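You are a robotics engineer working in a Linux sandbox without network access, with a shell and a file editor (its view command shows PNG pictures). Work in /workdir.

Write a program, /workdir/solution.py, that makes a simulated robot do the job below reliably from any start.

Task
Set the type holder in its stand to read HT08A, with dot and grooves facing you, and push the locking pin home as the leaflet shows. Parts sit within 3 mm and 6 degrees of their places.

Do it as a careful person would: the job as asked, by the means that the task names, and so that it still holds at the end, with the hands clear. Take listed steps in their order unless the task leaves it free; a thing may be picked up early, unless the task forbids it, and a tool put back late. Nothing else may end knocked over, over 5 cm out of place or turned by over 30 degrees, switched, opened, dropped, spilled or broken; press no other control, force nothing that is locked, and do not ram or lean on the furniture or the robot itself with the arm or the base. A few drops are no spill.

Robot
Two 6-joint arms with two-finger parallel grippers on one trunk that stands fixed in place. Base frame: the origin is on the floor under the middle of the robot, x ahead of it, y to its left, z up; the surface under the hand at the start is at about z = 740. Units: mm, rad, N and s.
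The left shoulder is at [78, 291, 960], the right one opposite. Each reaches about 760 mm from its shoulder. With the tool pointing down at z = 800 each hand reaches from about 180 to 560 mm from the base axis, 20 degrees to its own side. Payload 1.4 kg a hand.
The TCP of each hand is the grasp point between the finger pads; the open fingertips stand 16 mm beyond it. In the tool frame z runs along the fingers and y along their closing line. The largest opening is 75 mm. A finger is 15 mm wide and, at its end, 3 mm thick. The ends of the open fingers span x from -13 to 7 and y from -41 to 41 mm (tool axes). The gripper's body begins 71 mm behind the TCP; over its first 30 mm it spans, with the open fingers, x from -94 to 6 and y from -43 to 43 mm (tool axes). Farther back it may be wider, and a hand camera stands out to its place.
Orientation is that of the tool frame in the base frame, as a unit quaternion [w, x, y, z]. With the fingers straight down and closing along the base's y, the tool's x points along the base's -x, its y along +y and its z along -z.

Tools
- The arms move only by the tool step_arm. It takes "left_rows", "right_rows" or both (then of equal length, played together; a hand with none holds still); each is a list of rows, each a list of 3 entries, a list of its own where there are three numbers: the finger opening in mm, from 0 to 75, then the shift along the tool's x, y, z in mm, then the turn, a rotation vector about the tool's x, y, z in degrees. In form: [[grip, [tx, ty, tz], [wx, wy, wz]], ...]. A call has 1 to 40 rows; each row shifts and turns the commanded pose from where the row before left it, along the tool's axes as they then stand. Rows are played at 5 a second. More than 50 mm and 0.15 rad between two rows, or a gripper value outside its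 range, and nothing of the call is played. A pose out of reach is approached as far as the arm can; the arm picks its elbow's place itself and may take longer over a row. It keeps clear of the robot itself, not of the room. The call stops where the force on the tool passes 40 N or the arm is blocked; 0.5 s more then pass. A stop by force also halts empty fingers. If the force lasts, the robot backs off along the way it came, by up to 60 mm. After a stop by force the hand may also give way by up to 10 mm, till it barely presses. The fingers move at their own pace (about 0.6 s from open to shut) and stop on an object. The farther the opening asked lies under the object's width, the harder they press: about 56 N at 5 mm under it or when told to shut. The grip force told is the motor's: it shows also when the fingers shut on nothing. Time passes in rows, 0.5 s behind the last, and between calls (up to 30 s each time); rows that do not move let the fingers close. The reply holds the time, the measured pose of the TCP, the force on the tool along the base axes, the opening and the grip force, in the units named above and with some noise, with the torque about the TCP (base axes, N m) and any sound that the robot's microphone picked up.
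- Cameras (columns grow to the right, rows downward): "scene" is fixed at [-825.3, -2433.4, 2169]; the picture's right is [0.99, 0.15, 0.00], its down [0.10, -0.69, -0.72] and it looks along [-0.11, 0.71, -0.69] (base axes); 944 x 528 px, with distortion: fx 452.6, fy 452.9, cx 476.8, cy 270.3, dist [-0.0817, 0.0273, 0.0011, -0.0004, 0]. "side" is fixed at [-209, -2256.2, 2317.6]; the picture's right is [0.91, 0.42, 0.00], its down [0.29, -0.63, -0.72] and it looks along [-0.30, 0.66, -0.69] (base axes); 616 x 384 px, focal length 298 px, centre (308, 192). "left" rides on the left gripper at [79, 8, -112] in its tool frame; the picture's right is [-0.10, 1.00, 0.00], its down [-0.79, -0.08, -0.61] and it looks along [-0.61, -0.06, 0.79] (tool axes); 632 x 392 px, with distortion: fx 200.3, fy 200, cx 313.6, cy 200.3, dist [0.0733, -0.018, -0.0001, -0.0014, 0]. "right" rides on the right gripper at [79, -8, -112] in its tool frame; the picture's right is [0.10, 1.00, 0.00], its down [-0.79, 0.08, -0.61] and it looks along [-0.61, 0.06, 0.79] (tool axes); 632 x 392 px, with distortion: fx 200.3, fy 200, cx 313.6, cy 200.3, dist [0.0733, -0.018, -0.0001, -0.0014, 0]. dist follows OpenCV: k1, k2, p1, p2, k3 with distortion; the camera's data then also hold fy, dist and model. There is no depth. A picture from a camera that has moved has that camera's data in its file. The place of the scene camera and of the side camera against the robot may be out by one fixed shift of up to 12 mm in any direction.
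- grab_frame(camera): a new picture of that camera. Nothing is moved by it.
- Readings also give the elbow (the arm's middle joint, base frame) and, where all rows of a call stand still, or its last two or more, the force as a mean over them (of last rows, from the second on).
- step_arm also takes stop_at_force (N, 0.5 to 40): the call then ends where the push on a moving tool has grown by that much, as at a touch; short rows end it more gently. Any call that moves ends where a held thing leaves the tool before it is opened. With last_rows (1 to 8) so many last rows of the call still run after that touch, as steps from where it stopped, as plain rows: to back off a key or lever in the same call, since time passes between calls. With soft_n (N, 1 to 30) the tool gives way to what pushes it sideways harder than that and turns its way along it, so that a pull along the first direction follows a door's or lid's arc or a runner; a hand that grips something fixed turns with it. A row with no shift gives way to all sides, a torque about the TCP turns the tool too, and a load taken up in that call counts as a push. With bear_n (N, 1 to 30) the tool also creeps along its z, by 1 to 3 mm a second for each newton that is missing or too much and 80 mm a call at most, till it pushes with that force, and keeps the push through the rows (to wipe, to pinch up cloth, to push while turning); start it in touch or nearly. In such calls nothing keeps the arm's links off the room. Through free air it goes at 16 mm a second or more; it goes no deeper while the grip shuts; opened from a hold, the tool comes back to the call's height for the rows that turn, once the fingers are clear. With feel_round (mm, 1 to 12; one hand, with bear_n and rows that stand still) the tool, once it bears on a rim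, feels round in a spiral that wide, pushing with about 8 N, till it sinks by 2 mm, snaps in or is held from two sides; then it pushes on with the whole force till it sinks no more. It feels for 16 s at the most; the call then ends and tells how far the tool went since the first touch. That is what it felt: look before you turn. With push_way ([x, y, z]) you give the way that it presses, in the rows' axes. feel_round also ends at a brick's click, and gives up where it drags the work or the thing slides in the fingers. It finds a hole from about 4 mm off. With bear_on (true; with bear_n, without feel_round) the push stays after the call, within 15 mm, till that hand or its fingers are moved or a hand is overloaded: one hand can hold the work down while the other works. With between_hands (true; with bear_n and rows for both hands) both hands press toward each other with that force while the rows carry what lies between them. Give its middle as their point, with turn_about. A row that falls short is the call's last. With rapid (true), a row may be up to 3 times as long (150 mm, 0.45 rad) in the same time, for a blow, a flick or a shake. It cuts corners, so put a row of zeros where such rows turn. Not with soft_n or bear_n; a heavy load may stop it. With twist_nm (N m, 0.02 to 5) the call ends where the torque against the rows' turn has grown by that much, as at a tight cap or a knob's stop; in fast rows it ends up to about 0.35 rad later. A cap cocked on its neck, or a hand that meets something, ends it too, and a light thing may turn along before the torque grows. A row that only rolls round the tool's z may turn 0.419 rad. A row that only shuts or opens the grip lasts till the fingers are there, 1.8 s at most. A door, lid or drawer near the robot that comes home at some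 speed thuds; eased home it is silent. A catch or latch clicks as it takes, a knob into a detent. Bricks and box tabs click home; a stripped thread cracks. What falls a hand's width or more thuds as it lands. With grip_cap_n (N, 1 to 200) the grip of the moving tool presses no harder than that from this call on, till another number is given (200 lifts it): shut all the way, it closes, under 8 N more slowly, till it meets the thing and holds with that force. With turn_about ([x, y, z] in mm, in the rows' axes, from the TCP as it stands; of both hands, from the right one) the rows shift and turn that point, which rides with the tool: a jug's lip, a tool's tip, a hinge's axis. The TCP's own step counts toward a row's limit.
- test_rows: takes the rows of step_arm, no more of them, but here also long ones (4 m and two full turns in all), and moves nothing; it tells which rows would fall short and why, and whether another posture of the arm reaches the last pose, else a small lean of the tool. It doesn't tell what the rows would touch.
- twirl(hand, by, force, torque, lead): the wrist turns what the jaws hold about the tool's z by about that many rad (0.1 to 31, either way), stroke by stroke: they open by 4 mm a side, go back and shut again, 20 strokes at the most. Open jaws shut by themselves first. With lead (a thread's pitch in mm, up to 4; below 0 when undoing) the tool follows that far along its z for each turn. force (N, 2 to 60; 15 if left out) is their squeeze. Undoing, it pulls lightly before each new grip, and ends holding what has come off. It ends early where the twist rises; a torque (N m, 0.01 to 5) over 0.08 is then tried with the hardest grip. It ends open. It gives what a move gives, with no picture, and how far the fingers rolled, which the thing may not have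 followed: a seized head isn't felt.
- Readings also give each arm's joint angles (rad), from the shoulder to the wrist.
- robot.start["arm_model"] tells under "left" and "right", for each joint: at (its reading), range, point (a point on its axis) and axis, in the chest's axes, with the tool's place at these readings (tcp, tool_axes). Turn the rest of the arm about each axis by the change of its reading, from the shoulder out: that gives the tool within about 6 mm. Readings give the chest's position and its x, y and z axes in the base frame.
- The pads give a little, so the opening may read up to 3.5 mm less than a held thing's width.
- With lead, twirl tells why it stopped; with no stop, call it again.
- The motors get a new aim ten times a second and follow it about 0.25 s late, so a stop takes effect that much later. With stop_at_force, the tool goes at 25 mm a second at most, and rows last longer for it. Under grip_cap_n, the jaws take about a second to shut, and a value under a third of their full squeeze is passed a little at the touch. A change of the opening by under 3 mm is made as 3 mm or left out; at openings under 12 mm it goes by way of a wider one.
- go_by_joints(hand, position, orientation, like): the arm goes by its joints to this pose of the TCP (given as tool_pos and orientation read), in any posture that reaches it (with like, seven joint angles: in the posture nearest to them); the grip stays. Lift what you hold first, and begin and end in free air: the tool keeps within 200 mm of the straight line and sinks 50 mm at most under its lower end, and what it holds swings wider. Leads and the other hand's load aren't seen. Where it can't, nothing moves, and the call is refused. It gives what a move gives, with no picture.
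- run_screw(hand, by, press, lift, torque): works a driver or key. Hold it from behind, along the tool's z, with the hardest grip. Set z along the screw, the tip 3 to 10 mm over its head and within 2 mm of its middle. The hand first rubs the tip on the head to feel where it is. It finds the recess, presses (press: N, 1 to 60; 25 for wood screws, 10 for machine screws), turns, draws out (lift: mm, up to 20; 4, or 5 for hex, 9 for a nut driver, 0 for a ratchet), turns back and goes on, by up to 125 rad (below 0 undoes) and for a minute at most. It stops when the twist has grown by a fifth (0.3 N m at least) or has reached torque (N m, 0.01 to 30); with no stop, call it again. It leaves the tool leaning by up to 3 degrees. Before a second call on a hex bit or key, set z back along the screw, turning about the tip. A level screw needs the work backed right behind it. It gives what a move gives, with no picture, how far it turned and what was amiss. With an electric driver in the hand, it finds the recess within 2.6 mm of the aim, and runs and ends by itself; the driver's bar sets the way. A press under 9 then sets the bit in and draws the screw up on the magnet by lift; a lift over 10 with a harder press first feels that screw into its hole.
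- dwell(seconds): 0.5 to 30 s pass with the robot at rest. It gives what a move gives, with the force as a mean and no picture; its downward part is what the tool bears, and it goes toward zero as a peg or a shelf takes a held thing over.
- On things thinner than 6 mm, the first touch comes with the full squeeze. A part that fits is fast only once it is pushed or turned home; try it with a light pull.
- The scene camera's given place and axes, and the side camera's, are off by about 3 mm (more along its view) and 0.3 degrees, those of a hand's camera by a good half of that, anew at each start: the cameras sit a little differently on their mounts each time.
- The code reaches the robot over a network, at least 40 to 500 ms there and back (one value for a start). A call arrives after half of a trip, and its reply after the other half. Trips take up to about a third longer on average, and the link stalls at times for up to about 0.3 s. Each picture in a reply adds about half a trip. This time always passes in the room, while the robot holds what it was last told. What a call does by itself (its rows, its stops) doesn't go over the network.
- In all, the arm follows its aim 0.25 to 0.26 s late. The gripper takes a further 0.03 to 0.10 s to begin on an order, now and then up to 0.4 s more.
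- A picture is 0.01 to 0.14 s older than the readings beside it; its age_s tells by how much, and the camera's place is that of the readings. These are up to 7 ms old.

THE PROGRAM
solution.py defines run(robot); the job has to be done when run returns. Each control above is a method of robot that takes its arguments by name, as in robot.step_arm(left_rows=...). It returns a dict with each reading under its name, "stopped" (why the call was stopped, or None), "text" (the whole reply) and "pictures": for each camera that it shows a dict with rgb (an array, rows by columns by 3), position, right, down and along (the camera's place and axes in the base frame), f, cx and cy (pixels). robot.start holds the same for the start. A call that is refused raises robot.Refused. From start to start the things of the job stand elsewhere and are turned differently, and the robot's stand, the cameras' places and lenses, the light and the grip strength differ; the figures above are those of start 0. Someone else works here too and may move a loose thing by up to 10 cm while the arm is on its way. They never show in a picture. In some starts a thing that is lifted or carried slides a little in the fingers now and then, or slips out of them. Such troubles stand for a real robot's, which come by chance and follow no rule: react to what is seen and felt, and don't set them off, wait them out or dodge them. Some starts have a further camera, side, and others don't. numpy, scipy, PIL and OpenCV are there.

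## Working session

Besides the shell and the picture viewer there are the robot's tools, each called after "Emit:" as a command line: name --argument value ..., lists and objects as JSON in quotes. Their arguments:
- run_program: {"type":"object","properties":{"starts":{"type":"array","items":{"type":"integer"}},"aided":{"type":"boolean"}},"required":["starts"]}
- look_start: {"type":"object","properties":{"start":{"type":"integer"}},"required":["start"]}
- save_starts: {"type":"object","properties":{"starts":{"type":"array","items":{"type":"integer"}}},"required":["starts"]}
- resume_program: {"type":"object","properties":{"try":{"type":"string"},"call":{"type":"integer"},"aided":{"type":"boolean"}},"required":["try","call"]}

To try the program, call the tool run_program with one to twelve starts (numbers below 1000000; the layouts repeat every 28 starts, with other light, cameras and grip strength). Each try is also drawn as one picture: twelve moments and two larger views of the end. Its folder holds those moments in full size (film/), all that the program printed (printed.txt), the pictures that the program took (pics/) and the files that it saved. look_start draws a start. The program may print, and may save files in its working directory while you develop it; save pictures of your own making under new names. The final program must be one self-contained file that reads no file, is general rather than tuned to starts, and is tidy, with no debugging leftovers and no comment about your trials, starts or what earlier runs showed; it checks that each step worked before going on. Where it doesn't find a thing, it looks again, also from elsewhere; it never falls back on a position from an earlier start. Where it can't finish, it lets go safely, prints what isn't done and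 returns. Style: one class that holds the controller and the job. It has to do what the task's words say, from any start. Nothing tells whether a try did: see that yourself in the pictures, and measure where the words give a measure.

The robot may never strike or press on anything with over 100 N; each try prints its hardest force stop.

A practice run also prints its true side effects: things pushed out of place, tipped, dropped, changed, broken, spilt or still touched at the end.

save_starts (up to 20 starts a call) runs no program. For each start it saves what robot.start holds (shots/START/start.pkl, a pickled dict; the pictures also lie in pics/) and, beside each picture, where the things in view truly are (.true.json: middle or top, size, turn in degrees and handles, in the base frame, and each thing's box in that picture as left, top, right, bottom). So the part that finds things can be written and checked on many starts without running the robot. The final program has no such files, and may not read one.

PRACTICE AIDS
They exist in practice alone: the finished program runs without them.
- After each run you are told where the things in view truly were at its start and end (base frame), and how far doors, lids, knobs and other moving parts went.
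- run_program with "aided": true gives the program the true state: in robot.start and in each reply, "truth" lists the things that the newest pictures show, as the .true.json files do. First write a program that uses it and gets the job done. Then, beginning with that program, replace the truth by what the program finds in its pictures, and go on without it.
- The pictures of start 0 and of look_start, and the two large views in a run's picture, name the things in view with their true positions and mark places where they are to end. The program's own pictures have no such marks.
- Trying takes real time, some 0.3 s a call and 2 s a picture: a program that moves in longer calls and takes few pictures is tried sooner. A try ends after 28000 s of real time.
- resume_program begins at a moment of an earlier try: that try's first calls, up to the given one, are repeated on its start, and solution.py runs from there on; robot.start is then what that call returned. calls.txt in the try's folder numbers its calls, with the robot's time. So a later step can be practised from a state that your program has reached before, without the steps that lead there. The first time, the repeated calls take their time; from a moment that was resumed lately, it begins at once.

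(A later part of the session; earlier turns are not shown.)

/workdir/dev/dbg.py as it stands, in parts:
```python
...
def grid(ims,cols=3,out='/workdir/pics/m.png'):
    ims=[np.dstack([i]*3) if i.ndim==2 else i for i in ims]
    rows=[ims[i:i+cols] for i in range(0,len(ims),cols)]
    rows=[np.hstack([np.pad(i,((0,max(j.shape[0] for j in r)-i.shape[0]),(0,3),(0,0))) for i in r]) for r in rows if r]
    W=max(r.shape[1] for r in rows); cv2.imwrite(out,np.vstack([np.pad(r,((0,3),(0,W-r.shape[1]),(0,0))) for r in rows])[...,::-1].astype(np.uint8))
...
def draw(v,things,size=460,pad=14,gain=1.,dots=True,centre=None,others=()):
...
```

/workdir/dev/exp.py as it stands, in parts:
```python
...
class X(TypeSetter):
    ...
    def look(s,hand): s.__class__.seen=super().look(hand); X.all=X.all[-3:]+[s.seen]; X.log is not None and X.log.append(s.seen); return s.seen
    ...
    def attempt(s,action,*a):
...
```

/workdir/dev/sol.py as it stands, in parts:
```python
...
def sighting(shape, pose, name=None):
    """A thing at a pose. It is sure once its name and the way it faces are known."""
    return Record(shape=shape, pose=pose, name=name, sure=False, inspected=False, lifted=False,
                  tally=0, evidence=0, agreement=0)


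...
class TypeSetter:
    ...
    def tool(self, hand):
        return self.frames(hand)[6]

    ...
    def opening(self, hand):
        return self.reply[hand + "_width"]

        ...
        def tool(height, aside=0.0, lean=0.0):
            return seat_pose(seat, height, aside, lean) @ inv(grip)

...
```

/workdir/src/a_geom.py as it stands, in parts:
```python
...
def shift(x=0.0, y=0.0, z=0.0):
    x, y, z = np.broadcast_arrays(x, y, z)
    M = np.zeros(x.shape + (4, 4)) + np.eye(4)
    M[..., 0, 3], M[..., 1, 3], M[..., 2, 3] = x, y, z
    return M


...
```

Emit:
run_program --starts '[17,18,19,20]'

```text
start 17: the program ran to its end; ended at 1228 s after 585 calls; force stops 0; side effects: none; picture: runs/071_start17/film.png
truly, at the start (base frame, mm): type holder middle [518.0, 135.0, 773.0], turned 86.0 degrees; figure eight type middle [484.0, -120.0, 761.0], turned -135.0 degrees; letter a type middle [463.0, 156.0, 761.0], turned 36.0 degrees; letter h type middle [624.0, 38.0, 761.0], turned 47.0 degrees; figure zero type middle [473.0, 238.0, 761.0], turned -49.0 degrees; letter t type middle [336.0, -163.0, 761.0], turned 159.0 degrees; locking pin middle [506.0, -34.0, 750.0], turned 125.0 degrees; large collet middle [365.0, -395.0, 760.0], turned -90.0 degrees; letter v type middle [367.0, 169.0, 767.0], turned -90.0 degrees; small collet middle [365.0, -330.0, 760.0], turned -90.0 degrees; knurled nut middle [370.0, -475.0, 752.0], turned -90.0 degrees; letter m type middle [413.0, 123.0, 767.0], turned -90.0 degrees; medium collet middle [365.0, -265.0, 760.0], turned -90.0 degrees; letter x type middle [367.0, 77.0, 767.0], turned -90.0 degrees; type block middle [390.0, 100.0, 748.0], turned -90.0 degrees; chuck body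 middle [455.0, -268.0, 779.0], turned -90.0 degrees
truly, at the end (base frame, mm): type holder middle [520.0, 51.0, 784.0], turned -91.0 degrees; figure eight type middle [520.0, 34.0, 818.0], turned -91.0 degrees; letter a type middle [520.0, 17.0, 818.0], turned -91.0 degrees; letter h type middle [520.0, 85.0, 818.0], turned -91.0 degrees; figure zero type middle [520.0, 51.0, 818.0], turned -92.0 degrees; letter t type middle [520.0, 68.0, 818.0], turned -91.0 degrees; locking pin middle [513.0, 40.0, 805.0], turned -91.0 degrees; large collet middle [365.0, -395.0, 760.0], turned -90.0 degrees; small collet middle [365.0, -330.0, 760.0], turned -90.0 degrees; medium collet middle [365.0, -265.0, 760.0], turned -90.0 degrees; knurled nut middle [370.0, -475.0, 752.0], turned -90.0 degrees; letter v type middle [367.0, 169.0, 767.0], turned -90.0 degrees; chuck body middle [455.0, -268.0, 779.0], turned -90.0 degrees; letter m type middle [413.0, 123.0, 767.0], turned -90.0 degrees; chuck body middle [525.0, -268.0, 779.0], turned -90.0 degrees; letter x type middle [367.0, 77.0, 767.0], turned -90.0 degrees

start 18: the program ran to its end; ended at 1139 s after 536 calls; force stops 0; side effects: none; picture: runs/071_start18/film.png
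truly, at the start (base frame, mm): type holder middle [569.0, 415.0, 773.0], turned -80.0 degrees; figure eight type middle [495.0, 104.0, 769.0], turned 41.0 degrees; letter a type middle [381.0, -96.0, 761.0], turned 94.0 degrees; letter h type middle [330.0, 76.0, 761.0], turned -150.0 degrees; figure zero type middle [489.0, 386.0, 761.0], turned -121.0 degrees; letter t type middle [487.0, 2.0, 761.0], turned -77.0 degrees; locking pin middle [442.0, 74.0, 745.0], turned -179.0 degrees; letter v type middle [317.0, 269.0, 767.0], turned -90.0 degrees; letter m type middle [363.0, 223.0, 767.0], turned -90.0 degrees; pin rest middle [350.0, 5.0, 752.0], turned -90.0 degrees; letter x type middle [317.0, 177.0, 767.0], turned -90.0 degrees; medium collet middle [315.0, -165.0, 760.0], turned -90.0 degrees; type block middle [340.0, 200.0, 748.0], turned -90.0 degrees; chuck body middle [405.0, -168.0, 779.0], turned -90.0 degrees; holder block middle [500.0, 300.0, 759.0], turned -90.0 degrees; small collet middle [315.0, -230.0, 760.0], turned -90.0 degrees
truly, at the end (base frame, mm): type holder middle [470.0, 150.0, 784.0], turned -90.0 degrees; figure eight type middle [470.0, 134.0, 818.0], turned -92.0 degrees; letter a type middle [470.0, 116.0, 818.0], turned -90.0 degrees; letter h type middle [470.0, 185.0, 818.0], turned -90.0 degrees; figure zero type middle [470.0, 151.0, 818.0], turned -90.0 degrees; letter t type middle [470.0, 167.0, 818.0], turned -90.0 degrees; locking pin middle [462.0, 139.0, 805.0], turned -90.0 degrees; letter v type middle [317.0, 269.0, 767.0], turned -90.0 degrees; knurled nut middle [320.0, -375.0, 752.0], turned -90.0 degrees; large collet middle [315.0, -295.0, 760.0], turned -90.0 degrees; letter m type middle [363.0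, 223.0, 767.0], turned -90.0 degrees; small collet middle [315.0, -230.0, 760.0], turned -90.0 degrees; letter x type middle [317.0, 177.0, 767.0], turned -90.0 degrees; type block middle [340.0, 200.0, 748.0], turned -90.0 degrees; chuck body middle [405.0, -168.0, 779.0], turned -90.0 degrees; medium collet middle [315.0, -165.0, 760.0], turned -90.0 degrees

start 19: the program ran to its end; ended at 1203 s after 555 calls; force stops 0; side effects: none; picture: runs/071_start19/film.png
truly, at the start (base frame, mm): type holder middle [559.0, 94.0, 773.0], turned 90.0 degrees; figure eight type middle [441.0, 209.0, 761.0], turned 161.0 degrees; letter a type middle [312.0, -107.0, 761.0], turned -40.0 degrees; letter h type middle [502.0, 84.0, 769.0], turned 38.0 degrees; figure zero type middle [468.0, -13.0, 761.0], turned 141.0 degrees; letter t type middle [408.0, 160.0, 761.0], turned 10.0 degrees; locking pin middle [420.0, -84.0, 745.0], turned 81.0 degrees; letter x type middle [317.0, 127.0, 767.0], turned -90.0 degrees; medium collet middle [315.0, -215.0, 760.0], turned -90.0 degrees; letter m type middle [363.0, 173.0, 767.0], turned -90.0 degrees; chuck body middle [405.0, -218.0, 779.0], turned -90.0 degrees; letter v type middle [317.0, 219.0, 767.0], turned -90.0 degrees; type block middle [340.0, 150.0, 748.0], turned -90.0 degrees; pin rest middle [380.0, -15.0, 752.0], turned -88.0 degrees; small collet middle [315.0, -280.0, 760.0], turned -90.0 degrees; chuck body middle [475.0, -218.0, 779.0], turned -90.0 degrees
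truly, at the end (base frame, mm): type holder middle [470.0, 101.0, 784.0], turned -91.0 degrees; figure eight type middle [470.0, 84.0, 818.0], turned -91.0 degrees; letter a type middle [469.0, 67.0, 818.0], turned -91.0 degrees; letter h type middle [470.0, 135.0, 818.0], turned -93.0 degrees; figure zero type middle [470.0, 100.0, 818.0], turned -91.0 degrees; letter t type middle [470.0, 117.0, 818.0], turned -92.0 degrees; locking pin middle [462.0, 89.0, 805.0], turned -90.0 degrees; large collet middle [315.0, -345.0, 760.0], turned -90.0 degrees; small collet middle [315.0, -280.0, 760.0], turned -90.0 degrees; knurled nut middle [320.0, -425.0, 752.0], turned -90.0 degrees; letter v type middle [317.0, 219.0, 767.0], turned -90.0 degrees; medium collet middle [315.0, -215.0, 760.0], turned -90.0 degrees; chuck body middle [405.0, -218.0, 779.0], turned -90.0 degrees; letter m type middle [363.0, 173.0, 767.0], turned -90.0 degrees; chuck body middle [475.0, -218.0, 779.0], turned -90.0 degrees; letter x type middle [317.0, 127.0, 767.0], turned -90.0 degrees

start 20: the program ran to its end; ended at 1194 s after 521 calls; force stops 0; side effects: none; picture: runs/071_start20/film.png
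truly, at the start (base frame, mm): type holder middle [402.0, 147.0, 761.0], turned -91.0 degrees; figure eight type middle [400.0, 49.0, 761.0], turned -100.0 degrees; letter a type middle [523.0, 4.0, 761.0], turned -174.0 degrees; letter h type middle [547.0, 182.0, 761.0], turned 1.0 degrees; figure zero type middle [504.0, 67.0, 769.0], turned 16.0 degrees; letter t type middle [474.0, -74.0, 761.0], turned 179.0 degrees; locking pin middle [367.0, -59.0, 745.0], turned -87.0 degrees; letter v type middle [316.0, 219.0, 767.0], turned -90.0 degrees; letter m type middle [337.0, 174.0, 763.0], turned -91.0 degrees; letter x type middle [316.0, 127.0, 767.0], turned -90.0 degrees; medium collet middle [315.0, -215.0, 760.0], turned -90.0 degrees; type block middle [339.0, 150.0, 748.0], turned -90.0 degrees; chuck body middle [405.0, -218.0, 779.0], turned -90.0 degrees; pin rest middle [321.0, -53.0, 752.0], turned -115.0 degrees; small collet middle [315.0, -280.0, 760.0], turned -90.0 degrees; holder block middle [500.0, 250.0, 759.0], turned -90.0 degrees
truly, at the end (base frame, mm): type holder middle [470.0, 101.0, 784.0], turned -91.0 degrees; figure eight type middle [470.0, 83.0, 818.0], turned -91.0 degrees; letter a type middle [470.0, 67.0, 818.0], turned -90.0 degrees; letter h type middle [470.0, 135.0, 818.0], turned -91.0 degrees; figure zero type middle [470.0, 101.0, 818.0], turned -92.0 degrees; letter t type middle [470.0, 118.0, 818.0], turned -91.0 degrees; locking pin middle [463.0, 90.0, 806.0], turned -91.0 degrees; large collet middle [315.0, -345.0, 760.0], turned -90.0 degrees; knurled nut middle [320.0, -425.0, 752.0], turned -90.0 degrees; small collet middle [315.0, -280.0, 760.0], turned -90.0 degrees; letter m type middle [334.0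, 172.0, 763.0], turned -92.0 degrees; medium collet middle [315.0, -215.0, 760.0], turned -90.0 degrees; chuck body middle [405.0, -218.0, 779.0], turned -90.0 degrees; letter x type middle [312.0, 125.0, 767.0], turned -91.0 degrees; type block middle [334.0, 148.0, 748.0], turned -91.0 degrees; holder block middle [500.0, 250.0, 759.0], turned -90.0 degrees
```

```bash
cd /workdir && for s in 17 18 19 20; do ./S $s 16 135; done
```

```text
runs/071_start17
[62 t121] stock holder:0.68 pin:0.70 V:0.78 T:0.78 M:0.74 A:0.70 8:0.78 X:0.79 0:0.73 H:0.79? unread 0 stand [516.36  66.71 739.69] [  
[62 t121] plan pin right c21.3 o30 [9.   1.37 3.76] rest [511.53 -51.53 747.66] [  0.   -2.9 135. ]
[105 t241] plan holder left c13.6 oinf [-14.77  -0.37 -14.04] rest [360. 320. 807.] [ 0.  0. 45.]
[167 t366]   inspect H True a0.79 e81 [620.96  58.07 761.28] [-0.08 -0.27 49.89]
[167 t366] plan H right c21.2 o30 [ 0.  0. 15.] rest [320.  -40.  761.5] [ 0.  0. 45.]
[255 t543] plan T left c13.1 oinf [ 0.36 -1.76 13.84] rest [360.  320.  761.5] [0. 0. 0.]
[446 t938] plan pin right c15.7 oinf [10.31  3.5   7.8 ] rest [531.53 -91.53 747.66] [  0.   -2.9 1
[455 t966] plan NONE pin [528.56 -91.97 857.89] [ -0.72 -20.54 140.5 ]
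[455 t966] plan pin right c99.0 oinf [11.76  1.51  4.16] rest ANY
[455 t966] !! lay_down
[473 t1001]   find pin [ 553.11 -114.    746.4 ] [ -1.06  -2.1  141.12] unread 0
[496 t1054] plan pin right c15.2 oinf [12.96 -0.26  4.36] rest [531.53 -91.53 747.66] [  0.   -2.9 
[585 t1228] end 541
runs/071_start18
[62 t122] stock pin:0.63 M:0.80 X:0.81 H:0.82 T:0.82 V:0.84 A:0.78 8:0.65 0:0.73? unread 0 stand [456.12 148.89 740.72] [  0.03   0.2  
[109 t248]   find holder [ 407.4  -152.87  740.12] [179.31  -0.26 179.77] unread 0
[109 t248] plan 8 left c13.8 o30 [0. 0. 0.] rest [380.  380.  761.5] [ 0.  0. 45.]
[138 t309] plan NONE holder [ 407.4  -152.87  740.12] [179.31  -0.26 179.77]
[138 t309] plan A right c13.2 o30 [0. 0. 0.] rest [420.  -60.  761.5] [  0.   0. -45.]
[162 t366] plan holder right c51.6 o74 SKEW(-40, 18) [ 30.    0.  -18.5] rest [ 420. -120.  787.] [135
[164 t377] !! the holder is not where it was
[176 t404]   find holder False unread 0
[226 t513]   find holder [556.03 414.72 806.7 ] [  0.59   0.06 -79.75] unread 0
[359 t790]   inspect 0 True a0.73 e129 [476.92 385.8  760.89] [  -0.03    0.37 -121.05]
[536 t1139] end 500
runs/071_start19
[62 t119] stock holder:0.70 pin:0.75 M:0.79 T:0.75 A:0.80 V:0.81 0:0.78 8:0.78 X:0.84 H:0.52? unread 0 stand [476.17  94.92 739.01] [  
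[62 t119] plan H left c11.2 o58 SKEW(40, 0) [0. 0. 6.] rest [380.  340.  761.5] [ 0.  0. 90.]
[74 t168] !! the type H is not in the grip
[77 t174] plan holder left c16.9 o43 [-15.    0.  -18.5] rest [380. 340. 807.] [  0.   0. -90.]
[155 t330]   find H [507.54  68.68 768.83] [-0.18 -0.03 39.01] unread 1
[181 t398]   find H [507.83  68.67 768.75] [-0.16 -0.09 38.7 ] unread 1
[208 t468]   find H [508.38  68.27 768.74] [-0.18 -0.08 38.8 ] unread 1
[233 t536]   find H [510.09  70.26 768.74] [-0.12 -0.05 37.9 ] unread 1
[259 t604]   find H False unread 2
[265 t634]   inspect H True a0.71 e26 [534.32  75.94 746.87] [-130.8    89.92 -137.31]
[265 t634]   find H [534.32  75.94 746.87] [-130.8    89.92 -137.31] unread 1
[265 t634] plan H left c23.1 o30 [ -3.   0. -10.] rest [320. 360. 747.] [-0. 90.  0.]
[484 t1064] plan pin right c21.1 o30 [6. 0. 2.] rest [491.53 -71.53 747.66] [  0.   -2.9 135. ]
[555 t1203] end 578
runs/071_start20
[62 t134] stock holder:0.51 pin:0.63 T:0.79 V:0.85 A:0.81 X:0.83 8:0.75 0:0.72? H:0.81 unread 1 stand [466.75 115.5  740.26] [  0.5    
[62 t134] plan 0 left c8.2 o30 [ 3.  0. 18.] rest [360.  360.  761.5] [0. 0. 0.]
[84 t213] plan holder left c26.9 o43 [-28.    0.  -13.5] rest [460. 380. 787.] [-180.   90.    0.]
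[96 t243] !! the left arm stopped short: stopped in row 7 (left hand): the held thing left the tool; the commanded pose is now the meas
[111 t276]   find holder [364.7  156.62 771.87] [ 67.73  -0.33 -90.03] unread 1
[111 t276] plan holder left c29.3 o43 [-36.    6.  -13.5] rest [460. 380. 787.] [-180.   90.    0.]
[238 t574] !! the right arm stopped short: stopped in row 6 (right hand): the held thing left the tool; the commanded pose is now the m
[253 t608]   find T [476.08 -54.37 760.66] [  -0.24    0.05 -179.98] unread 1
[285 t689]   lead False [-9.0 2.1 -1.3]11 [-5.8 1.2 -1.5]3 [3.3 12.9 -2.3]10
[286 t693] !! the type T didn't go in
[294 t710] plan T left c15.4 oinf [ 0.96  0.08 13.81] rest [480.  380.  761.5] [  0.   0. -45.]
[355 t849]   inspect 0 True a0.67 e126 [360.  360.  761.5] [0. 0. 0.]
[521 t1194] end 519
```

Emit:
run_program --starts '[21,22,23,24]'

```text
start 21: the program ran to its end; ended at 7267 s after 3215 calls; force stops 0; side effects: none; picture: runs/072_start21/film.png
truly, at the start (base frame, mm): type holder middle [469.0, 91.0, 773.0], turned -108.0 degrees; figure eight type middle [244.0, -30.0, 761.0], turned 129.0 degrees; letter a type middle [401.0, 105.0, 769.0], turned -122.0 degrees; letter h type middle [188.0, 67.0, 761.0], turned 175.0 degrees; figure zero type middle [317.0, 291.0, 761.0], turned 89.0 degrees; letter t type middle [476.0, 294.0, 761.0], turned -64.0 degrees; locking pin middle [198.0, 152.0, 745.0], turned 106.0 degrees; large collet middle [265.0, -395.0, 760.0], turned -90.0 degrees; small collet middle [265.0, -330.0, 760.0], turned -90.0 degrees; chuck body middle [355.0, -268.0, 779.0], turned -90.0 degrees; medium collet middle [265.0, -265.0, 760.0], turned -90.0 degrees; knurled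 nut middle [270.0, -475.0, 752.0], turned -90.0 degrees; chuck body middle [425.0, -268.0, 779.0], turned -90.0 degrees; letter v type middle [267.0, 169.0, 767.0], turned -90.0 degrees; chuck block middle [425.0, -268.0, 755.0], turned -90.0 degrees; holder block middle [450.0, 200.0, 759.0], turned -90.0 degrees
truly, at the end (base frame, mm): type holder middle [420.0, 50.0, 784.0], turned -90.0 degrees; figure eight type middle [244.0, -30.0, 761.0], turned 129.0 degrees; letter a type middle [430.0, -120.0, 761.0], turned 180.0 degrees; letter h type middle [188.0, 67.0, 761.0], turned 175.0 degrees; figure zero type middle [317.0, 291.0, 761.0], turned 89.0 degrees; letter t type middle [476.0, 294.0, 761.0], turned -64.0 degrees; large collet middle [265.0, -395.0, 760.0], turned -90.0 degrees; small collet middle [265.0, -330.0, 760.0], turned -90.0 degrees; chuck body middle [355.0, -268.0, 779.0], turned -90.0 degrees; medium collet middle [265.0, -265.0, 760.0], turned -90.0 degrees; chuck body middle [425.0, -268.0, 779.0], turned -90.0 degrees; knurled nut middle [270.0, -475.0, 752.0], turned -90.0 degrees; chuck block middle [425.0, -268.0, 755.0], turned -90.0 degrees; chuck body middle [495.0, -268.0, 779.0], turned -90.0 degrees; holder block middle [450.0, 200.0, 759.0], turned -90.0 degrees; letter m type middle [313.0, 123.0, 767.0], turned -90.0 degrees

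start 22: the program ran to its end; ended at 960 s after 527 calls; force stops 0; side effects: none; picture: runs/072_start22/film.png
truly, at the start (base frame, mm): type holder middle [620.0, -70.0, 773.0], turned 158.0 degrees; figure eight type middle [351.0, 26.0, 761.0], turned -129.0 degrees; letter a type middle [534.0, 255.0, 761.0], turned 73.0 degrees; letter h type middle [522.0, 191.0, 761.0], turned 168.0 degrees; figure zero type middle [370.0, 235.0, 761.0], turned 74.0 degrees; letter t type middle [337.0, -76.0, 761.0], turned -41.0 degrees; locking pin middle [426.0, -77.0, 745.0], turned -96.0 degrees; letter v type middle [417.0, 169.0, 767.0], turned -90.0 degrees; letter m type middle [463.0, 123.0, 767.0], turned -90.0 degrees; large collet middle [415.0, -395.0, 760.0], turned -90.0 degrees; letter x type middle [417.0, 77.0, 767.0], turned -90.0 degrees; knurled nut middle [420.0, -475.0, 752.0], turned -90.0 degrees; type block middle [440.0, 100.0, 748.0], turned -90.0 degrees; small collet middle [415.0, -330.0, 760.0], turned -90.0 degrees; medium collet middle [415.0, -265.0, 760.0], turned -90.0 degrees; chuck body middle [505.0, -268.0, 779.0], turned -90.0 degrees
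truly, at the end (base frame, mm): type holder middle [570.0, 51.0, 784.0], turned -90.0 degrees; figure eight type middle [569.0, 34.0, 818.0], turned -92.0 degrees; letter a type middle [570.0, 17.0, 818.0], turned -90.0 degrees; letter h type middle [570.0, 85.0, 818.0], turned -90.0 degrees; figure zero type middle [570.0, 51.0, 818.0], turned -90.0 degrees; letter t type middle [570.0, 67.0, 818.0], turned -90.0 degrees; locking pin middle [562.0, 39.0, 805.0], turned -90.0 degrees; large collet middle [415.0, -395.0, 760.0], turned -90.0 degrees; small collet middle [415.0, -330.0, 760.0], turned -90.0 degrees; medium collet middle [415.0, -265.0, 760.0], turned -90.0 degrees; knurled nut middle [420.0, -475.0, 752.0], turned -90.0 degrees; chuck body middle [505.0, -268.0, 779.0], turned -90.0 degrees; letter v type middle [417.0, 169.0, 767.0], turned -90.0 degrees; chuck body middle [575.0, -268.0, 779.0], turned -90.0 degrees; letter m type middle [463.0, 123.0, 767.0], turned -90.0 degrees; chuck block middle [575.0, -268.0, 755.0], turned -90.0 degrees

start 23: the program ran to its end; ended at 2101 s after 985 calls; force stops 0; side effects: none; picture: runs/072_start23/film.png
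truly, at the start (base frame, mm): type holder middle [598.0, 356.0, 773.0], turned 170.0 degrees; figure eight type middle [463.0, 122.0, 761.0], turned 172.0 degrees; letter a type middle [312.0, 71.0, 761.0], turned 23.0 degrees; letter h type middle [615.0, 90.0, 761.0], turned -10.0 degrees; figure zero type middle [298.0, 179.0, 761.0], turned 77.0 degrees; letter t type middle [414.0, 263.0, 761.0], turned -168.0 degrees; locking pin middle [543.0, -118.0, 745.0], turned 38.0 degrees; letter v type middle [367.0, 219.0, 767.0], turned -90.0 degrees; letter m type middle [413.0, 173.0, 767.0], turned -90.0 degrees; letter x type middle [367.0, 127.0, 767.0], turned -90.0 degrees; type block middle [390.0, 150.0, 748.0], turned -90.0 degrees; medium collet middle [365.0, -215.0, 760.0], turned -90.0 degrees; holder block middle [550.0, 250.0, 759.0], turned -90.0 degrees; chuck body middle [455.0, -218.0, 779.0], turned -90.0 degrees; pin rest middle [488.0, -51.0, 752.0], turned -92.0 degrees; small collet middle [365.0, -280.0, 760.0], turned -90.0 degrees
truly, at the end (base frame, mm): type holder middle [520.0, 101.0, 784.0], turned -90.0 degrees; figure eight type middle [520.0, 83.0, 818.0], turned -90.0 degrees; letter a type middle [520.0, 67.0, 818.0], turned -90.0 degrees; letter h type middle [520.0, 135.0, 818.0], turned -90.0 degrees; figure zero type middle [520.0, 101.0, 818.0], turned -90.0 degrees; letter t type middle [520.0, 118.0, 818.0], turned -90.0 degrees; locking pin middle [452.0, 184.0, 745.0], turned -100.0 degrees; large collet middle [365.0, -345.0, 760.0], turned -90.0 degrees; knurled nut middle [370.0, -425.0, 752.0], turned -90.0 degrees; small collet middle [365.0, -280.0, 760.0], turned -90.0 degrees; letter v type middle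 [365.0, 224.0, 767.0], turned -92.0 degrees; medium collet middle [365.0, -215.0, 760.0], turned -90.0 degrees; letter m type middle [410.0, 176.0, 767.0], turned -92.0 degrees; chuck body middle [455.0, -218.0, 779.0], turned -90.0 degrees; letter x type middle [362.0, 131.0, 767.0], turned -92.0 degrees; type block middle [385.0, 154.0, 748.0], turned -92.0 degrees

start 24: the program ran to its end; ended at 967 s after 449 calls; force stops 1, the hardest at 40 N; side effects: none; picture: runs/072_start24/film.png
truly, at the start (base frame, mm): type holder middle [514.0, -94.0, 773.0], turned 146.0 degrees; figure eight type middle [268.0, -2.0, 761.0], turned -42.0 degrees; letter a type middle [551.0, 8.0, 761.0], turned 168.0 degrees; letter h type middle [346.0, 215.0, 761.0], turned -5.0 degrees; figure zero type middle [264.0, 41.0, 761.0], turned -124.0 degrees; letter t type middle [420.0, 153.0, 761.0], turned -73.0 degrees; locking pin middle [307.0, -90.0, 745.0], turned -177.0 degrees; letter x type middle [317.0, 77.0, 767.0], turned -90.0 degrees; letter v type middle [317.0, 169.0, 767.0], turned -90.0 degrees; letter m type middle [363.0, 123.0, 767.0], turned -90.0 degrees; medium collet middle [315.0, -265.0, 760.0], turned -90.0 degrees; type block middle [340.0, 100.0, 748.0], turned -90.0 degrees; chuck body middle [405.0, -268.0, 779.0], turned -90.0 degrees; pin rest middle [383.0, -92.0, 752.0], turned -102.0 degrees; small collet middle [315.0, -330.0, 760.0], turned -90.0 degrees; chuck body middle [475.0, -268.0, 779.0], turned -90.0 degrees
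truly, at the end (base frame, mm): type holder middle [470.0, 51.0, 784.0], turned -90.0 degrees; figure eight type middle [469.0, 33.0, 818.0], turned -90.0 degrees; letter a type middle [469.0, 16.0, 818.0], turned -89.0 degrees; letter h type middle [470.0, 85.0, 818.0], turned -90.0 degrees; figure zero type middle [470.0, 50.0, 818.0], turned -90.0 degrees; letter t type middle [470.0, 68.0, 818.0], turned -91.0 degrees; locking pin middle [462.0, 40.0, 805.0], turned -90.0 degrees; large collet middle [315.0, -395.0, 760.0], turned -90.0 degrees; small collet middle [315.0, -330.0, 760.0], turned -90.0 degrees; medium collet middle [315.0, -265.0, 760.0], turned -90.0 degrees; chuck body middle [405.0, -268.0, 779.0], turned -90.0 degrees; knurled nut middle [320.0, -475.0, 752.0], turned -90.0 degrees; chuck body middle [475.0, -268.0, 779.0], turned -90.0 degrees; letter v type middle [317.0, 169.0, 767.0], turned -90.0 degrees; chuck block middle [475.0, -268.0, 755.0], turned -90.0 degrees; letter m type middle [363.0, 123.0, 767.0], turned -90.0 degrees
```

```bash
cd /workdir && ./S 21 22 135; ./S 22 12; ./S 24 14
```

```text
runs/072_start21
[62 t117] stock holder:0.71 pin:0.67 T:0.69 8:0.73 A:0.59 M:0.75 V:0.74 X:0.77 0:0.77? unread 0 stand [408.14  47.8  740.1 ] [  0.17   
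[62 t117] plan A right c14.5 o30 [-0. -3.  0.] rest [ 420.  -120.   761.5] [  0.   0. 180.]
[174 t364]   find H False unread 0
[3215 t7267] end 2963
runs/072_start22
[62 t106] stock holder:0.71 pin:0.69 T:0.77 V:0.73 0:0.77 M:0.81 A:0.75 X:0.82 8:0.78 H:0.77 unread 0 stand [557.52  45.34 74
[81 t163] plan holder right c18.5 oinf [ 0.18 -0.57 -8.45] rest [ 540. -120.  787.] [-45.
[149 t286] plan H left c13.1 oinf [ 0.78 -3.31  7.88] rest [440.  320.  761.5] [  0.   0.
[178 t339] plan H left c13.1 oinf [ 0.7  -2.83  8.11] rest [440.  320.  761.5] [  0.   0.
[204 t381] plan H left c13.3 oinf [ 0.7  -3.81  8.04] rest [440.  320.  761.5] [0. 0. 0.]
[241 t444] plan H left c13.5 oinf [0.76 0.08 9.57] rest [560.  340.  761.5] [  0.   0. -9
[277 t506] plan H left c13.6 oinf [ 0.74  0.36 11.06] rest [460.  240.  761.5] [  0.   0.
[527 t960] end 475
runs/072_start24
[62 t120] stock holder:0.62 pin:0.73 H:0.76 T:0.75 V:0.79 A:0.84 M:0.77 8:0.69 0:0.74 X:0.82 unread 0 stand [473.85  41.89 73
[183 t380] !! the left arm stopped short: stopped in row 10 (left hand): the held thing left the tool; the commanded pose is 
[198 t408]   find 0 False unread 2
[212 t457]   inspect 0 True a0.73 e20 [255.9   48.94 746.5 ] [  90.09    0.07 -134.15]
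[212 t457]   find 0 [255.9   48.94 746.5 ] [  90.09    0.07 -134.15] unread 1
[212 t457] plan 0 right c40.3 o30 [0. 3. 0.] rest [ 500. -120.  747.] [  90.    0. -135.]
[215 t479] !! the right arm stopped short: out of reach
[218 t484] plan 0 right c40.6 o30 [  0.   3. -18.] rest [ 500. -120.  747.] [  90.    0. -135.]
[224 t505] plan 0 left c31.2 o58 SKEW(-40, 0) [ 0.  3. 18.] rest [280.  340.  761.5] [  0
[367 t817] plan pin right c21.6 o30 [9. 0. 4.] rest [ 280.   -151.98  747.66] [  0.   -2.9 -90.
[406 t885] !! the right arm stopped short: stopped in row 1 (right hand): the force on the tool passed its limit at 40 N (the
[449 t967] end 518
```

```bash
cd /workdir && ./L 23 '.' | grep -v push | awk '/CK pin/{f=1} f' | cut -c1-150 | head -70
```

```text
[349 t714] == CK pin
[349 t714] plan pin right c22.8 o30 [9. 0. 4.] x[-0.9  0.  -0.3] z[ 0.3  0.  -0.9] rest [368.47 -48.47 747.66] [  0.   -2.9 -45. ]
[352 t725]   place m62 [-1.2 2.1 -0.3 0.0 -0.2 0.2] a0.67 n116 [0.9 0.8 -0.2 -0.0 0.0 -0.2]
[354 t728]   place m44 [0.3 0.5 -0.6 -0.0 -0.1 -0.1] a0.65 n126 [0.3 0.4 -0.2 -0.1 0.1 0.0]
[369 t755]   grip w12.5 a0.34 anch 0.00/48 0.00/5 slip [3.3 0.0 -4.8 -0.1 -1.5 -0.3] corr [0.5 -0.1 0.2 0.1 0.1 -0.1]
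[374 t764]   down 6 -2.1
[378 t771] == CK pin
[378 t771] plan pin right c8.9 o30 [12.  0.  4.] x[-0.9  0.   0.5] z[-0.5  0.  -0.9] low [0.0 0.0 0.0]
[381 t775]   place m74 [0.8 -0.1 -0.1 -0.0 -0.2 -0.2] a0.77 n128 [4.9 -4.4 0.0 -0.0 -0.0 -0.0]
[383 t778]   place m107 [0.2 0.6 -0.3 -0.0 -0.2 -0.0] a0.69 n128 [0.3 -0.4 -0.1 -0.0 -0.0 -0.2]
[399 t804]   grip w12.5 a0.61 anch 0.51/173 0.58/22 slip [1.1 0.0 -3.3 -0.3 -2.1 0.5] corr [0.8 -0.4 -0.4 0.1 0.6 -0.1]
[400 t807] == CK pin
[400 t807] plan pin right c17.7 oinf [11.27  0.09  0.18] x[-0.8 -0.   0.5] z[-0.5 -0.  -0.8] rest [351.53 -31.53 747.66] [  0.   -2.9 135. ]
[408 t832]   grip w12.5 a0.53 anch 0.00/80 0.00/64 slip [-0.3 0.5 0.3 0.3 2.1 -0.4] corr [0.4 -0.6 0.9 -0.0 0.2 -0.1]
[413 t840]   down 2 0.0
[417 t846] == CK pin
[417 t846] plan pin right c8.9 o30 [12.  0.  4.] x[-0.9  0.   0.5] z[-0.5  0.  -0.9] low [0.0 0.0 0.0]
[420 t849]   place m146 [0.8 -0.4 0.2 0.0 -0.1 -0.1] a0.75 n130 [4.3 6.3 0.0 0.0 0.0 -1.4]
[422 t852]   place m71 [0.3 0.2 0.0 -0.0 -0.0 0.0] a0.70 n128 [0.1 0.2 -0.0 0.0 0.0 0.1]
[434 t883]   grip w12.5 a0.60 anch 0.52/176 0.58/25 slip [0.3 -0.0 -1.8 -0.1 0.1 0.1] corr [-0.3 0.1 -0.5 0.0 0.7 0.0]
[437 t886]   grip w12.5 a0.56 anch 0.53/146 0.59/26 slip [0.3 0.2 0.0 -0.0 -0.1 0.0] corr [-1.1 -0.6 -0.6 -0.1 1.1 0.3]
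[469 t937]   bore True calls 30 [1.7 2.0 -12.0]
[479 t956]   drive calls 10 [-6.4 -4.0 -92.6]
[489 t973]   seat a0.34 [0.64, 0.59, 0.58, 0.55] [-0.7 -6.5 -0.3 0.9 0.0 -0.5] 
[489 t973] !! the pin isn't seen in its place
[489 t973] == CK pin
[501 t1001]   find pin [513.86  53.44 818.84] [  0.96  -2.26 -89.28] unread 0
[501 t1001] == CK pin
[501 t1001] plan pin right c9.3 o30 [12.   -1.37  3.76] x[-0.9 -0.1  0.3] z[-0.3  0.3 -0.9] low [0.0 0.0 0.0]
[504 t1016]   place m86 [-1.4 1.8 0.6 -0.0 -0.2 0.2] a0.63 n115 [0.1 0.1 -0.3 -0.1 -0.0 -0.7]
[506 t1018]   place m82 [0.1 0.9 0.1 -0.0 -0.1 0.1] a0.64 n107 [0.3 0.1 -0.3 -0.2 0.0 0.1]
[518 t1036]   drive calls 4 [-12.2 2.6 -94.6]
[527 t1049]   seat a0.31 [0.64, 0.64, 0.64, 0.55] [0.7 -3.6 0.7 -1.2 -0.0 1.2] 
[527 t1049] !! the pin isn't seen in its place
[527 t1049] == CK pin
[538 t1076]   find pin False unread 0
[538 t1076] == CK pin
[585 t1178]   find pin [512.19  57.55 819.34] [ -1.37  -0.39 -88.98] unread 0
[585 t1178] == CK pin
[585 t1178] plan pin right c11.7 o30 [12.   -1.37  3.76] x[-0.9 -0.1  0.3] z[-0.3  0.3 -0.9] low [0.0 0.0 0.0]
[587 t1186]   place m80 [-1.3 1.6 0.2 0.0 -0.1 0.2] a0.55 n121 [-0.0 0.7 -0.3 -0.1 -0.0 0.4]
[589 t1188]   place m94 [-1.0 1.8 0.2 -0.0 0.0 0.2] a0.57 n121 [0.0 0.1 -0.2 -0.1 -0.0 -0.2]
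[597 t1202]   drive calls 4 [-10.6 4.1 -92.2]
[606 t1215]   seat a0.34 [0.65, 0.66, 0.66, 0.55] [0.9 -2.8 1.2 -0.3 -0.0 0.6] 
[606 t1215] !! the pin isn't seen in its place
[606 t1215] == CK pin
[618 t1248]   find pin [512.    57.83 819.09] [  2.55  -0.27 -89.45] unread 0
[618 t1248] == CK pin
[618 t1248] plan pin right c12.1 o30 [ 9.   -1.37  3.76] x[ 0.9  0.1 -0.3] z[-0.3  0.3 -0.9] low [0.0 0.0 0.0]
[621 t1261]   place m79 [-0.6 1.8 0.3 0.0 0.1 0.2] a0.62 n128 [0.7 0.2 0.1 -0.0 -0.0 -0.1]
[623 t1263]   place m72 [-0.2 1.5 -0.0 0.2 0.1 0.3] a0.67 n128 [0.3 -0.3 0.1 -0.0 -0.0 -0.2]
[634 t1279]   drive calls 3 [-15.9 1.6 -95.5]
[645 t1301]   seat a0.06 [0.52, 0.57, 0.61, 0.56] [-0.0 -17.8 -0.1 0.2 0.0 -0.2] 
[645 t1301] !! the pin isn't seen in its place
[645 t1301] == CK pin
[657 t1330]   find pin [512.83  56.06 819.84] [ -0.04  16.22 -80.98] unread 0
[657 t1330] == CK pin
[657 t1330] plan pin right c13.1 o30 [12.   -1.37  3.76] x[-0.9 -0.2  0.5] z[-0.5  0.3 -0.8] low [0.0 0.0 0.0]
[660 t1345]   place m121 [-0.2 1.9 0.8 -0.0 -0.1 0.1] a0.42 n122 [0.1 2.7 0.2 0.1 0.0 -1.8]
[662 t1347]   place m94 [0.4 0.2 0.5 -0.0 -0.1 -0.1] a0.54 n122 [-0.0 0.1 0.2 0.1 0.0 -0.5]
[674 t1365]   drive calls 4 [-25.2 -14.1 -102.7]
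[684 t1382]   seat a0.08 [0.66, 0.6, 0.6, 0.57] [-0.1 -13.2 -0.2 -0.2 -0.0 -0.1] 
[684 t1382] !! the pin isn't seen in its place
[684 t1382] == CK pin
[696 t1410]   find pin [445.35 128.05 747.44] [  -0.54   -5.69 -103.39] unread 0
[696 t1410] == CK pin
[696 t1410] plan pin left c36.6 o53 SKEW(-40, 18) [12.  0.  4.] x[-1.   0.   0.2] z[-0.2  0.  -1. ] rest [351.53 -48.47 747.66] [   0.    -2.9 -135. ]
[698 t1425]   place m103 [0.9 0.9 0.0 -0.1 0.1 0.2] a0.59 n130 [0.5 1.0 0.0 0.0 -0.0 0.9]
[700 t1428]   place m31 [0.2 -0.2 -0.2 -0.1 0.1 -0.0] a0.63 n128 [-0.5 0.5 -0.0 -0.0 0.0 -0.4]
[705 t1436] !! the pin is not in the grip
```

```bash
cd /workdir && ls runs/072_start23/*.png | xargs -n1 basename | awk -F_ '$1>390 && $1<495' | tr '\n' ' '; python3 - <<'EOF'
import cv2,numpy as np
d='/workdir/runs/072_start23/'
a=[cv2.imread(d+n) for n in ('399_grip.png','434_grip.png','437_grip.png')]
W=max(x.shape[1] for x in a); cv2.imwrite('/workdir/pics/m.png',np.vstack([np.pad(x,((0,0),(0,W-x.shape[1]),(0,0))) for x in a]))
EOF
```

```text
399_grip.png 408_grip.png 420_place.png 422_place.png 434_grip.png 437_grip.png 489_seat.png 
```

View /workdir/pics/m.png

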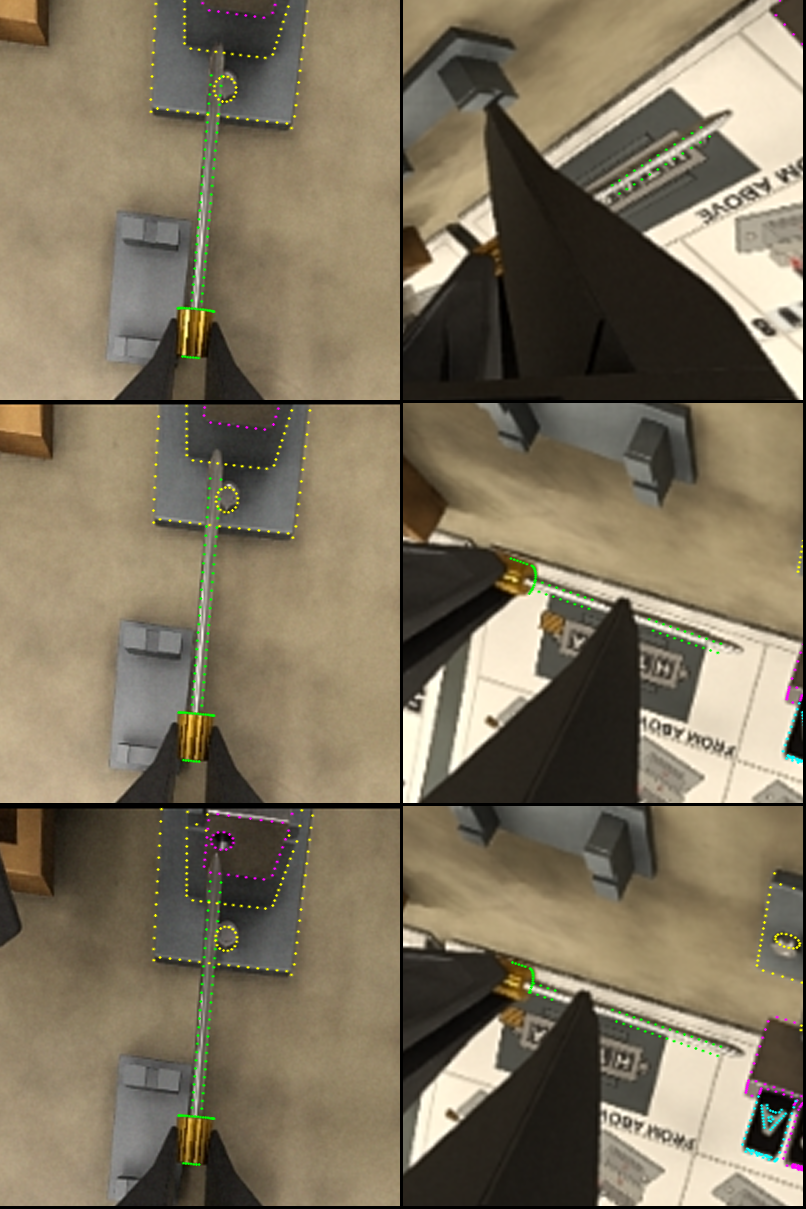

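```bash
cd /workdir && cat > dev/todo.py <<'EOF'
X.ck=lambda *a:None
os_=X.straight; ims=[]
def straight(s,hand,pose,*a,**k):
    os_(s,hand,pose,*a,**k); f=sys._getframe(1)
    if f.f_code.co_name=='find_bore':
        L=f.f_locals; seat=L['seat']; print(s.robot.n,L['down'],L['aside'],f1((inv(seat.hole)@s.tool(hand)@L['grip']@seat.foot)[:3,3]),s.reply[hand+'_ft_force'],s.opening(hand))
        if pose is L['inside'] and len(ims)<12:
            T=s.arms[hand].held
            for h in HANDS[::-1]:
                v=s.look(h); c=sighting(TYPE,seat.hole@shift(z=15)); ims.append(draw(v,[T],size=300,centre=c,pad=12,dots=False))
            grid(ims,4,'/workdir/pics/m.png')
X.straight=straight
j.attempt(j.advance,'pin')
EOF
```

```text
(no output)
```

Emit:
resume_program --try "072_start23" --call 417

```text
start 23: the program ran to its end; ended at 891 s after 21 calls; force stops 0; side effects: type pin is still touched; picture: runs/073_start23/film.png
truly, at the start (base frame, mm): type holder middle [598.0, 356.0, 773.0], turned 170.0 degrees; figure eight type middle [463.0, 122.0, 761.0], turned 172.0 degrees; letter a type middle [312.0, 71.0, 761.0], turned 23.0 degrees; letter h type middle [615.0, 90.0, 761.0], turned -10.0 degrees; figure zero type middle [298.0, 179.0, 761.0], turned 77.0 degrees; letter t type middle [414.0, 263.0, 761.0], turned -168.0 degrees; locking pin middle [543.0, -118.0, 745.0], turned 38.0 degrees; letter v type middle [367.0, 219.0, 767.0], turned -90.0 degrees; letter m type middle [413.0, 173.0, 767.0], turned -90.0 degrees; letter x type middle [367.0, 127.0, 767.0], turned -90.0 degrees; type block middle [390.0, 150.0, 748.0], turned -90.0 degrees; medium collet middle [365.0, -215.0, 760.0], turned -90.0 degrees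; holder block middle [550.0, 250.0, 759.0], turned -90.0 degrees; chuck body middle [455.0, -218.0, 779.0], turned -90.0 degrees; pin rest middle [488.0, -51.0, 752.0], turned -92.0 degrees; small collet middle [365.0, -280.0, 760.0], turned -90.0 degrees
truly, at the end (base frame, mm): type holder middle [520.0, 100.0, 784.0], turned -90.0 degrees; figure eight type middle [519.0, 83.0, 818.0], turned -91.0 degrees; letter a type middle [519.0, 65.0, 818.0], turned -90.0 degrees; figure zero type middle [519.0, 100.0, 818.0], turned -91.0 degrees; letter t type middle [519.0, 117.0, 818.0], turned -91.0 degrees; locking pin middle [509.0, -24.0, 835.0], turned -90.0 degrees; pin rest middle [488.0, -51.0, 752.0], turned -92.0 degrees; letter x type middle [367.0, 127.0, 767.0], turned -90.0 degrees; type block middle [390.0, 150.0, 748.0], turned -90.0 degrees; letter m type middle [413.0, 173.0, 767.0], turned -90.0 degrees; chuck body middle [525.0, -218.0, 779.0], turned -90.0 degrees; chuck body middle [455.0, -218.0, 779.0], turned -90.0 degrees; chuck block middle [525.0, -218.0, 755.0], turned -90.0 degrees; chuck body middle [595.0, -218.0, 779.0], turned -90.0 degrees; medium collet middle [365.0, -215.0, 760.0], turned -90.0 degrees; holder block middle [550.0, 250.0, 759.0], turned -90.0 degrees
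```

```bash
cd /workdir && ./L 23 | grep -v push
```

```text
runs/073_start23
[417 t846] plan pin right c8.9 o30 [12.  0.  4.] x[-0.9  0.   0.5] z[-0.5  0.  -0.9] low [0.0 0.0 0.0]
[420 t849]   place m142 [0.4 0.1 -0.0 0.1 -0.1 -0.1] a0.76 n130 [4.4 6.3 0.0 0.0 0.0 -1.5]
[422 t852]   place m70 [0.5 0.3 -0.1 0.0 0.1 0.1] a0.69 n128 [-0.0 0.1 -0.0 0.0 0.0 0.1]
[437 t887]   grip w12.5 a0.54 anch 0.47/172 0.63/31 slip [-1.5 0.2 0.4 -0.2 -4.1 0.3] corr [0.2 -0.0 -0.0 0.0 0.5 0.0]
[438 t891] end 22
```

```bash
cd /workdir && sed -i "s/^j.attempt(j.advance,'pin')/for _ in range(4):\n    if not j.done('pin') and len(ims)<3: j.attempt(j.advance,'pin')/" dev/todo.py && grep -n "" runs/072_start23/calls.txt | sed -n '437,470p' | cut -c1-150 | head -12
```

```text
437:437 886.6 s grab_frame
438:438 887.5 s test_rows
439:439 891.5 s step_arm
440:440 892.9 s step_arm
441:441 894.0 s step_arm
442:442 895.2 s step_arm
443:443 896.4 s step_arm
444:444 897.5 s step_arm
445:445 900.7 s step_arm
446:446 902.4 s step_arm
447:447 903.9 s step_arm
448:448 905.1 s step_arm
```

Emit:
resume_program --try "072_start23" --call 417

```text
start 23: the program ran to its end; ended at 934 s after 49 calls; force stops 0; side effects: none; picture: runs/074_start23/film.png
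truly, at the start (base frame, mm): type holder middle [598.0, 356.0, 773.0], turned 170.0 degrees; figure eight type middle [463.0, 122.0, 761.0], turned 172.0 degrees; letter a type middle [312.0, 71.0, 761.0], turned 23.0 degrees; letter h type middle [615.0, 90.0, 761.0], turned -10.0 degrees; figure zero type middle [298.0, 179.0, 761.0], turned 77.0 degrees; letter t type middle [414.0, 263.0, 761.0], turned -168.0 degrees; locking pin middle [543.0, -118.0, 745.0], turned 38.0 degrees; letter v type middle [367.0, 219.0, 767.0], turned -90.0 degrees; letter m type middle [413.0, 173.0, 767.0], turned -90.0 degrees; letter x type middle [367.0, 127.0, 767.0], turned -90.0 degrees; type block middle [390.0, 150.0, 748.0], turned -90.0 degrees; medium collet middle [365.0, -215.0, 760.0], turned -90.0 degrees; holder block middle [550.0, 250.0, 759.0], turned -90.0 degrees; chuck body middle [455.0, -218.0, 779.0], turned -90.0 degrees; pin rest middle [488.0, -51.0, 752.0], turned -92.0 degrees; small collet middle [365.0, -280.0, 760.0], turned -90.0 degrees
truly, at the end (base frame, mm): type holder middle [520.0, 101.0, 784.0], turned -90.0 degrees; figure eight type middle [520.0, 83.0, 818.0], turned -90.0 degrees; letter a type middle [520.0, 66.0, 818.0], turned -90.0 degrees; letter h type middle [520.0, 135.0, 818.0], turned -89.0 degrees; figure zero type middle [520.0, 101.0, 818.0], turned -90.0 degrees; letter t type middle [519.0, 118.0, 818.0], turned -90.0 degrees; locking pin middle [513.0, 88.0, 805.0], turned -89.0 degrees; pin rest middle [488.0, -51.0, 752.0], turned -92.0 degrees; letter x type middle [367.0, 127.0, 767.0], turned -90.0 degrees; letter m type middle [413.0, 173.0, 767.0], turned -90.0 degrees; type block middle [390.0, 150.0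, 748.0], turned -90.0 degrees; letter v type middle [367.0, 219.0, 767.0], turned -90.0 degrees; holder block middle [550.0, 250.0, 759.0], turned -90.0 degrees; leaflet middle [755.0, 31.0, 873.0], turned -87.0 degrees; chuck body middle [525.0, -218.0, 779.0], turned -90.0 degrees; chuck body middle [455.0, -218.0, 779.0], turned -90.0 degrees
```

```bash
cd /workdir && ./L 23 | grep -v push
```

```text
runs/074_start23
[417 t846] plan pin right c8.9 o30 [12.  0.  4.] x[-0.9  0.   0.5] z[-0.5  0.  -0.9] low [0.0 0.0 0.0]
[420 t849]   place m146 [0.4 0.1 0.1 0.0 -0.1 -0.1] a0.77 n130 [4.3 6.3 0.0 0.0 0.0 -1.4]
[422 t852]   place m72 [0.6 0.1 -0.0 0.1 0.1 0.0] a0.68 n128 [0.2 0.1 -0.0 0.0 0.0 0.1]
[439 t889]   grip w12.5 a0.63 anch 0.51/167 0.62/27 slip [0.4 0.2 -0.9 -0.1 0.2 0.2] corr [-0.5 -0.4 -0.2 0.0 0.5 0.2]
[442 t892]   grip w12.5 a0.58 anch 0.54/151 0.62/29 slip [0.1 0.0 0.1 -0.1 -0.5 0.2] corr [-0.9 -0.2 -0.8 -0.1 1.0 0.3]
[451 t906]   bore True calls 7 [-1.5 1.3 -17.4]
[459 t921]   drive calls 8 [-0.5 -0.7 -93.2]
[466 t933]   seat a0.75 [0.67, 0.6] [1.2 -1.5 -0.3 0.5 0.0 0.6] 
[466 t933] end 44
```

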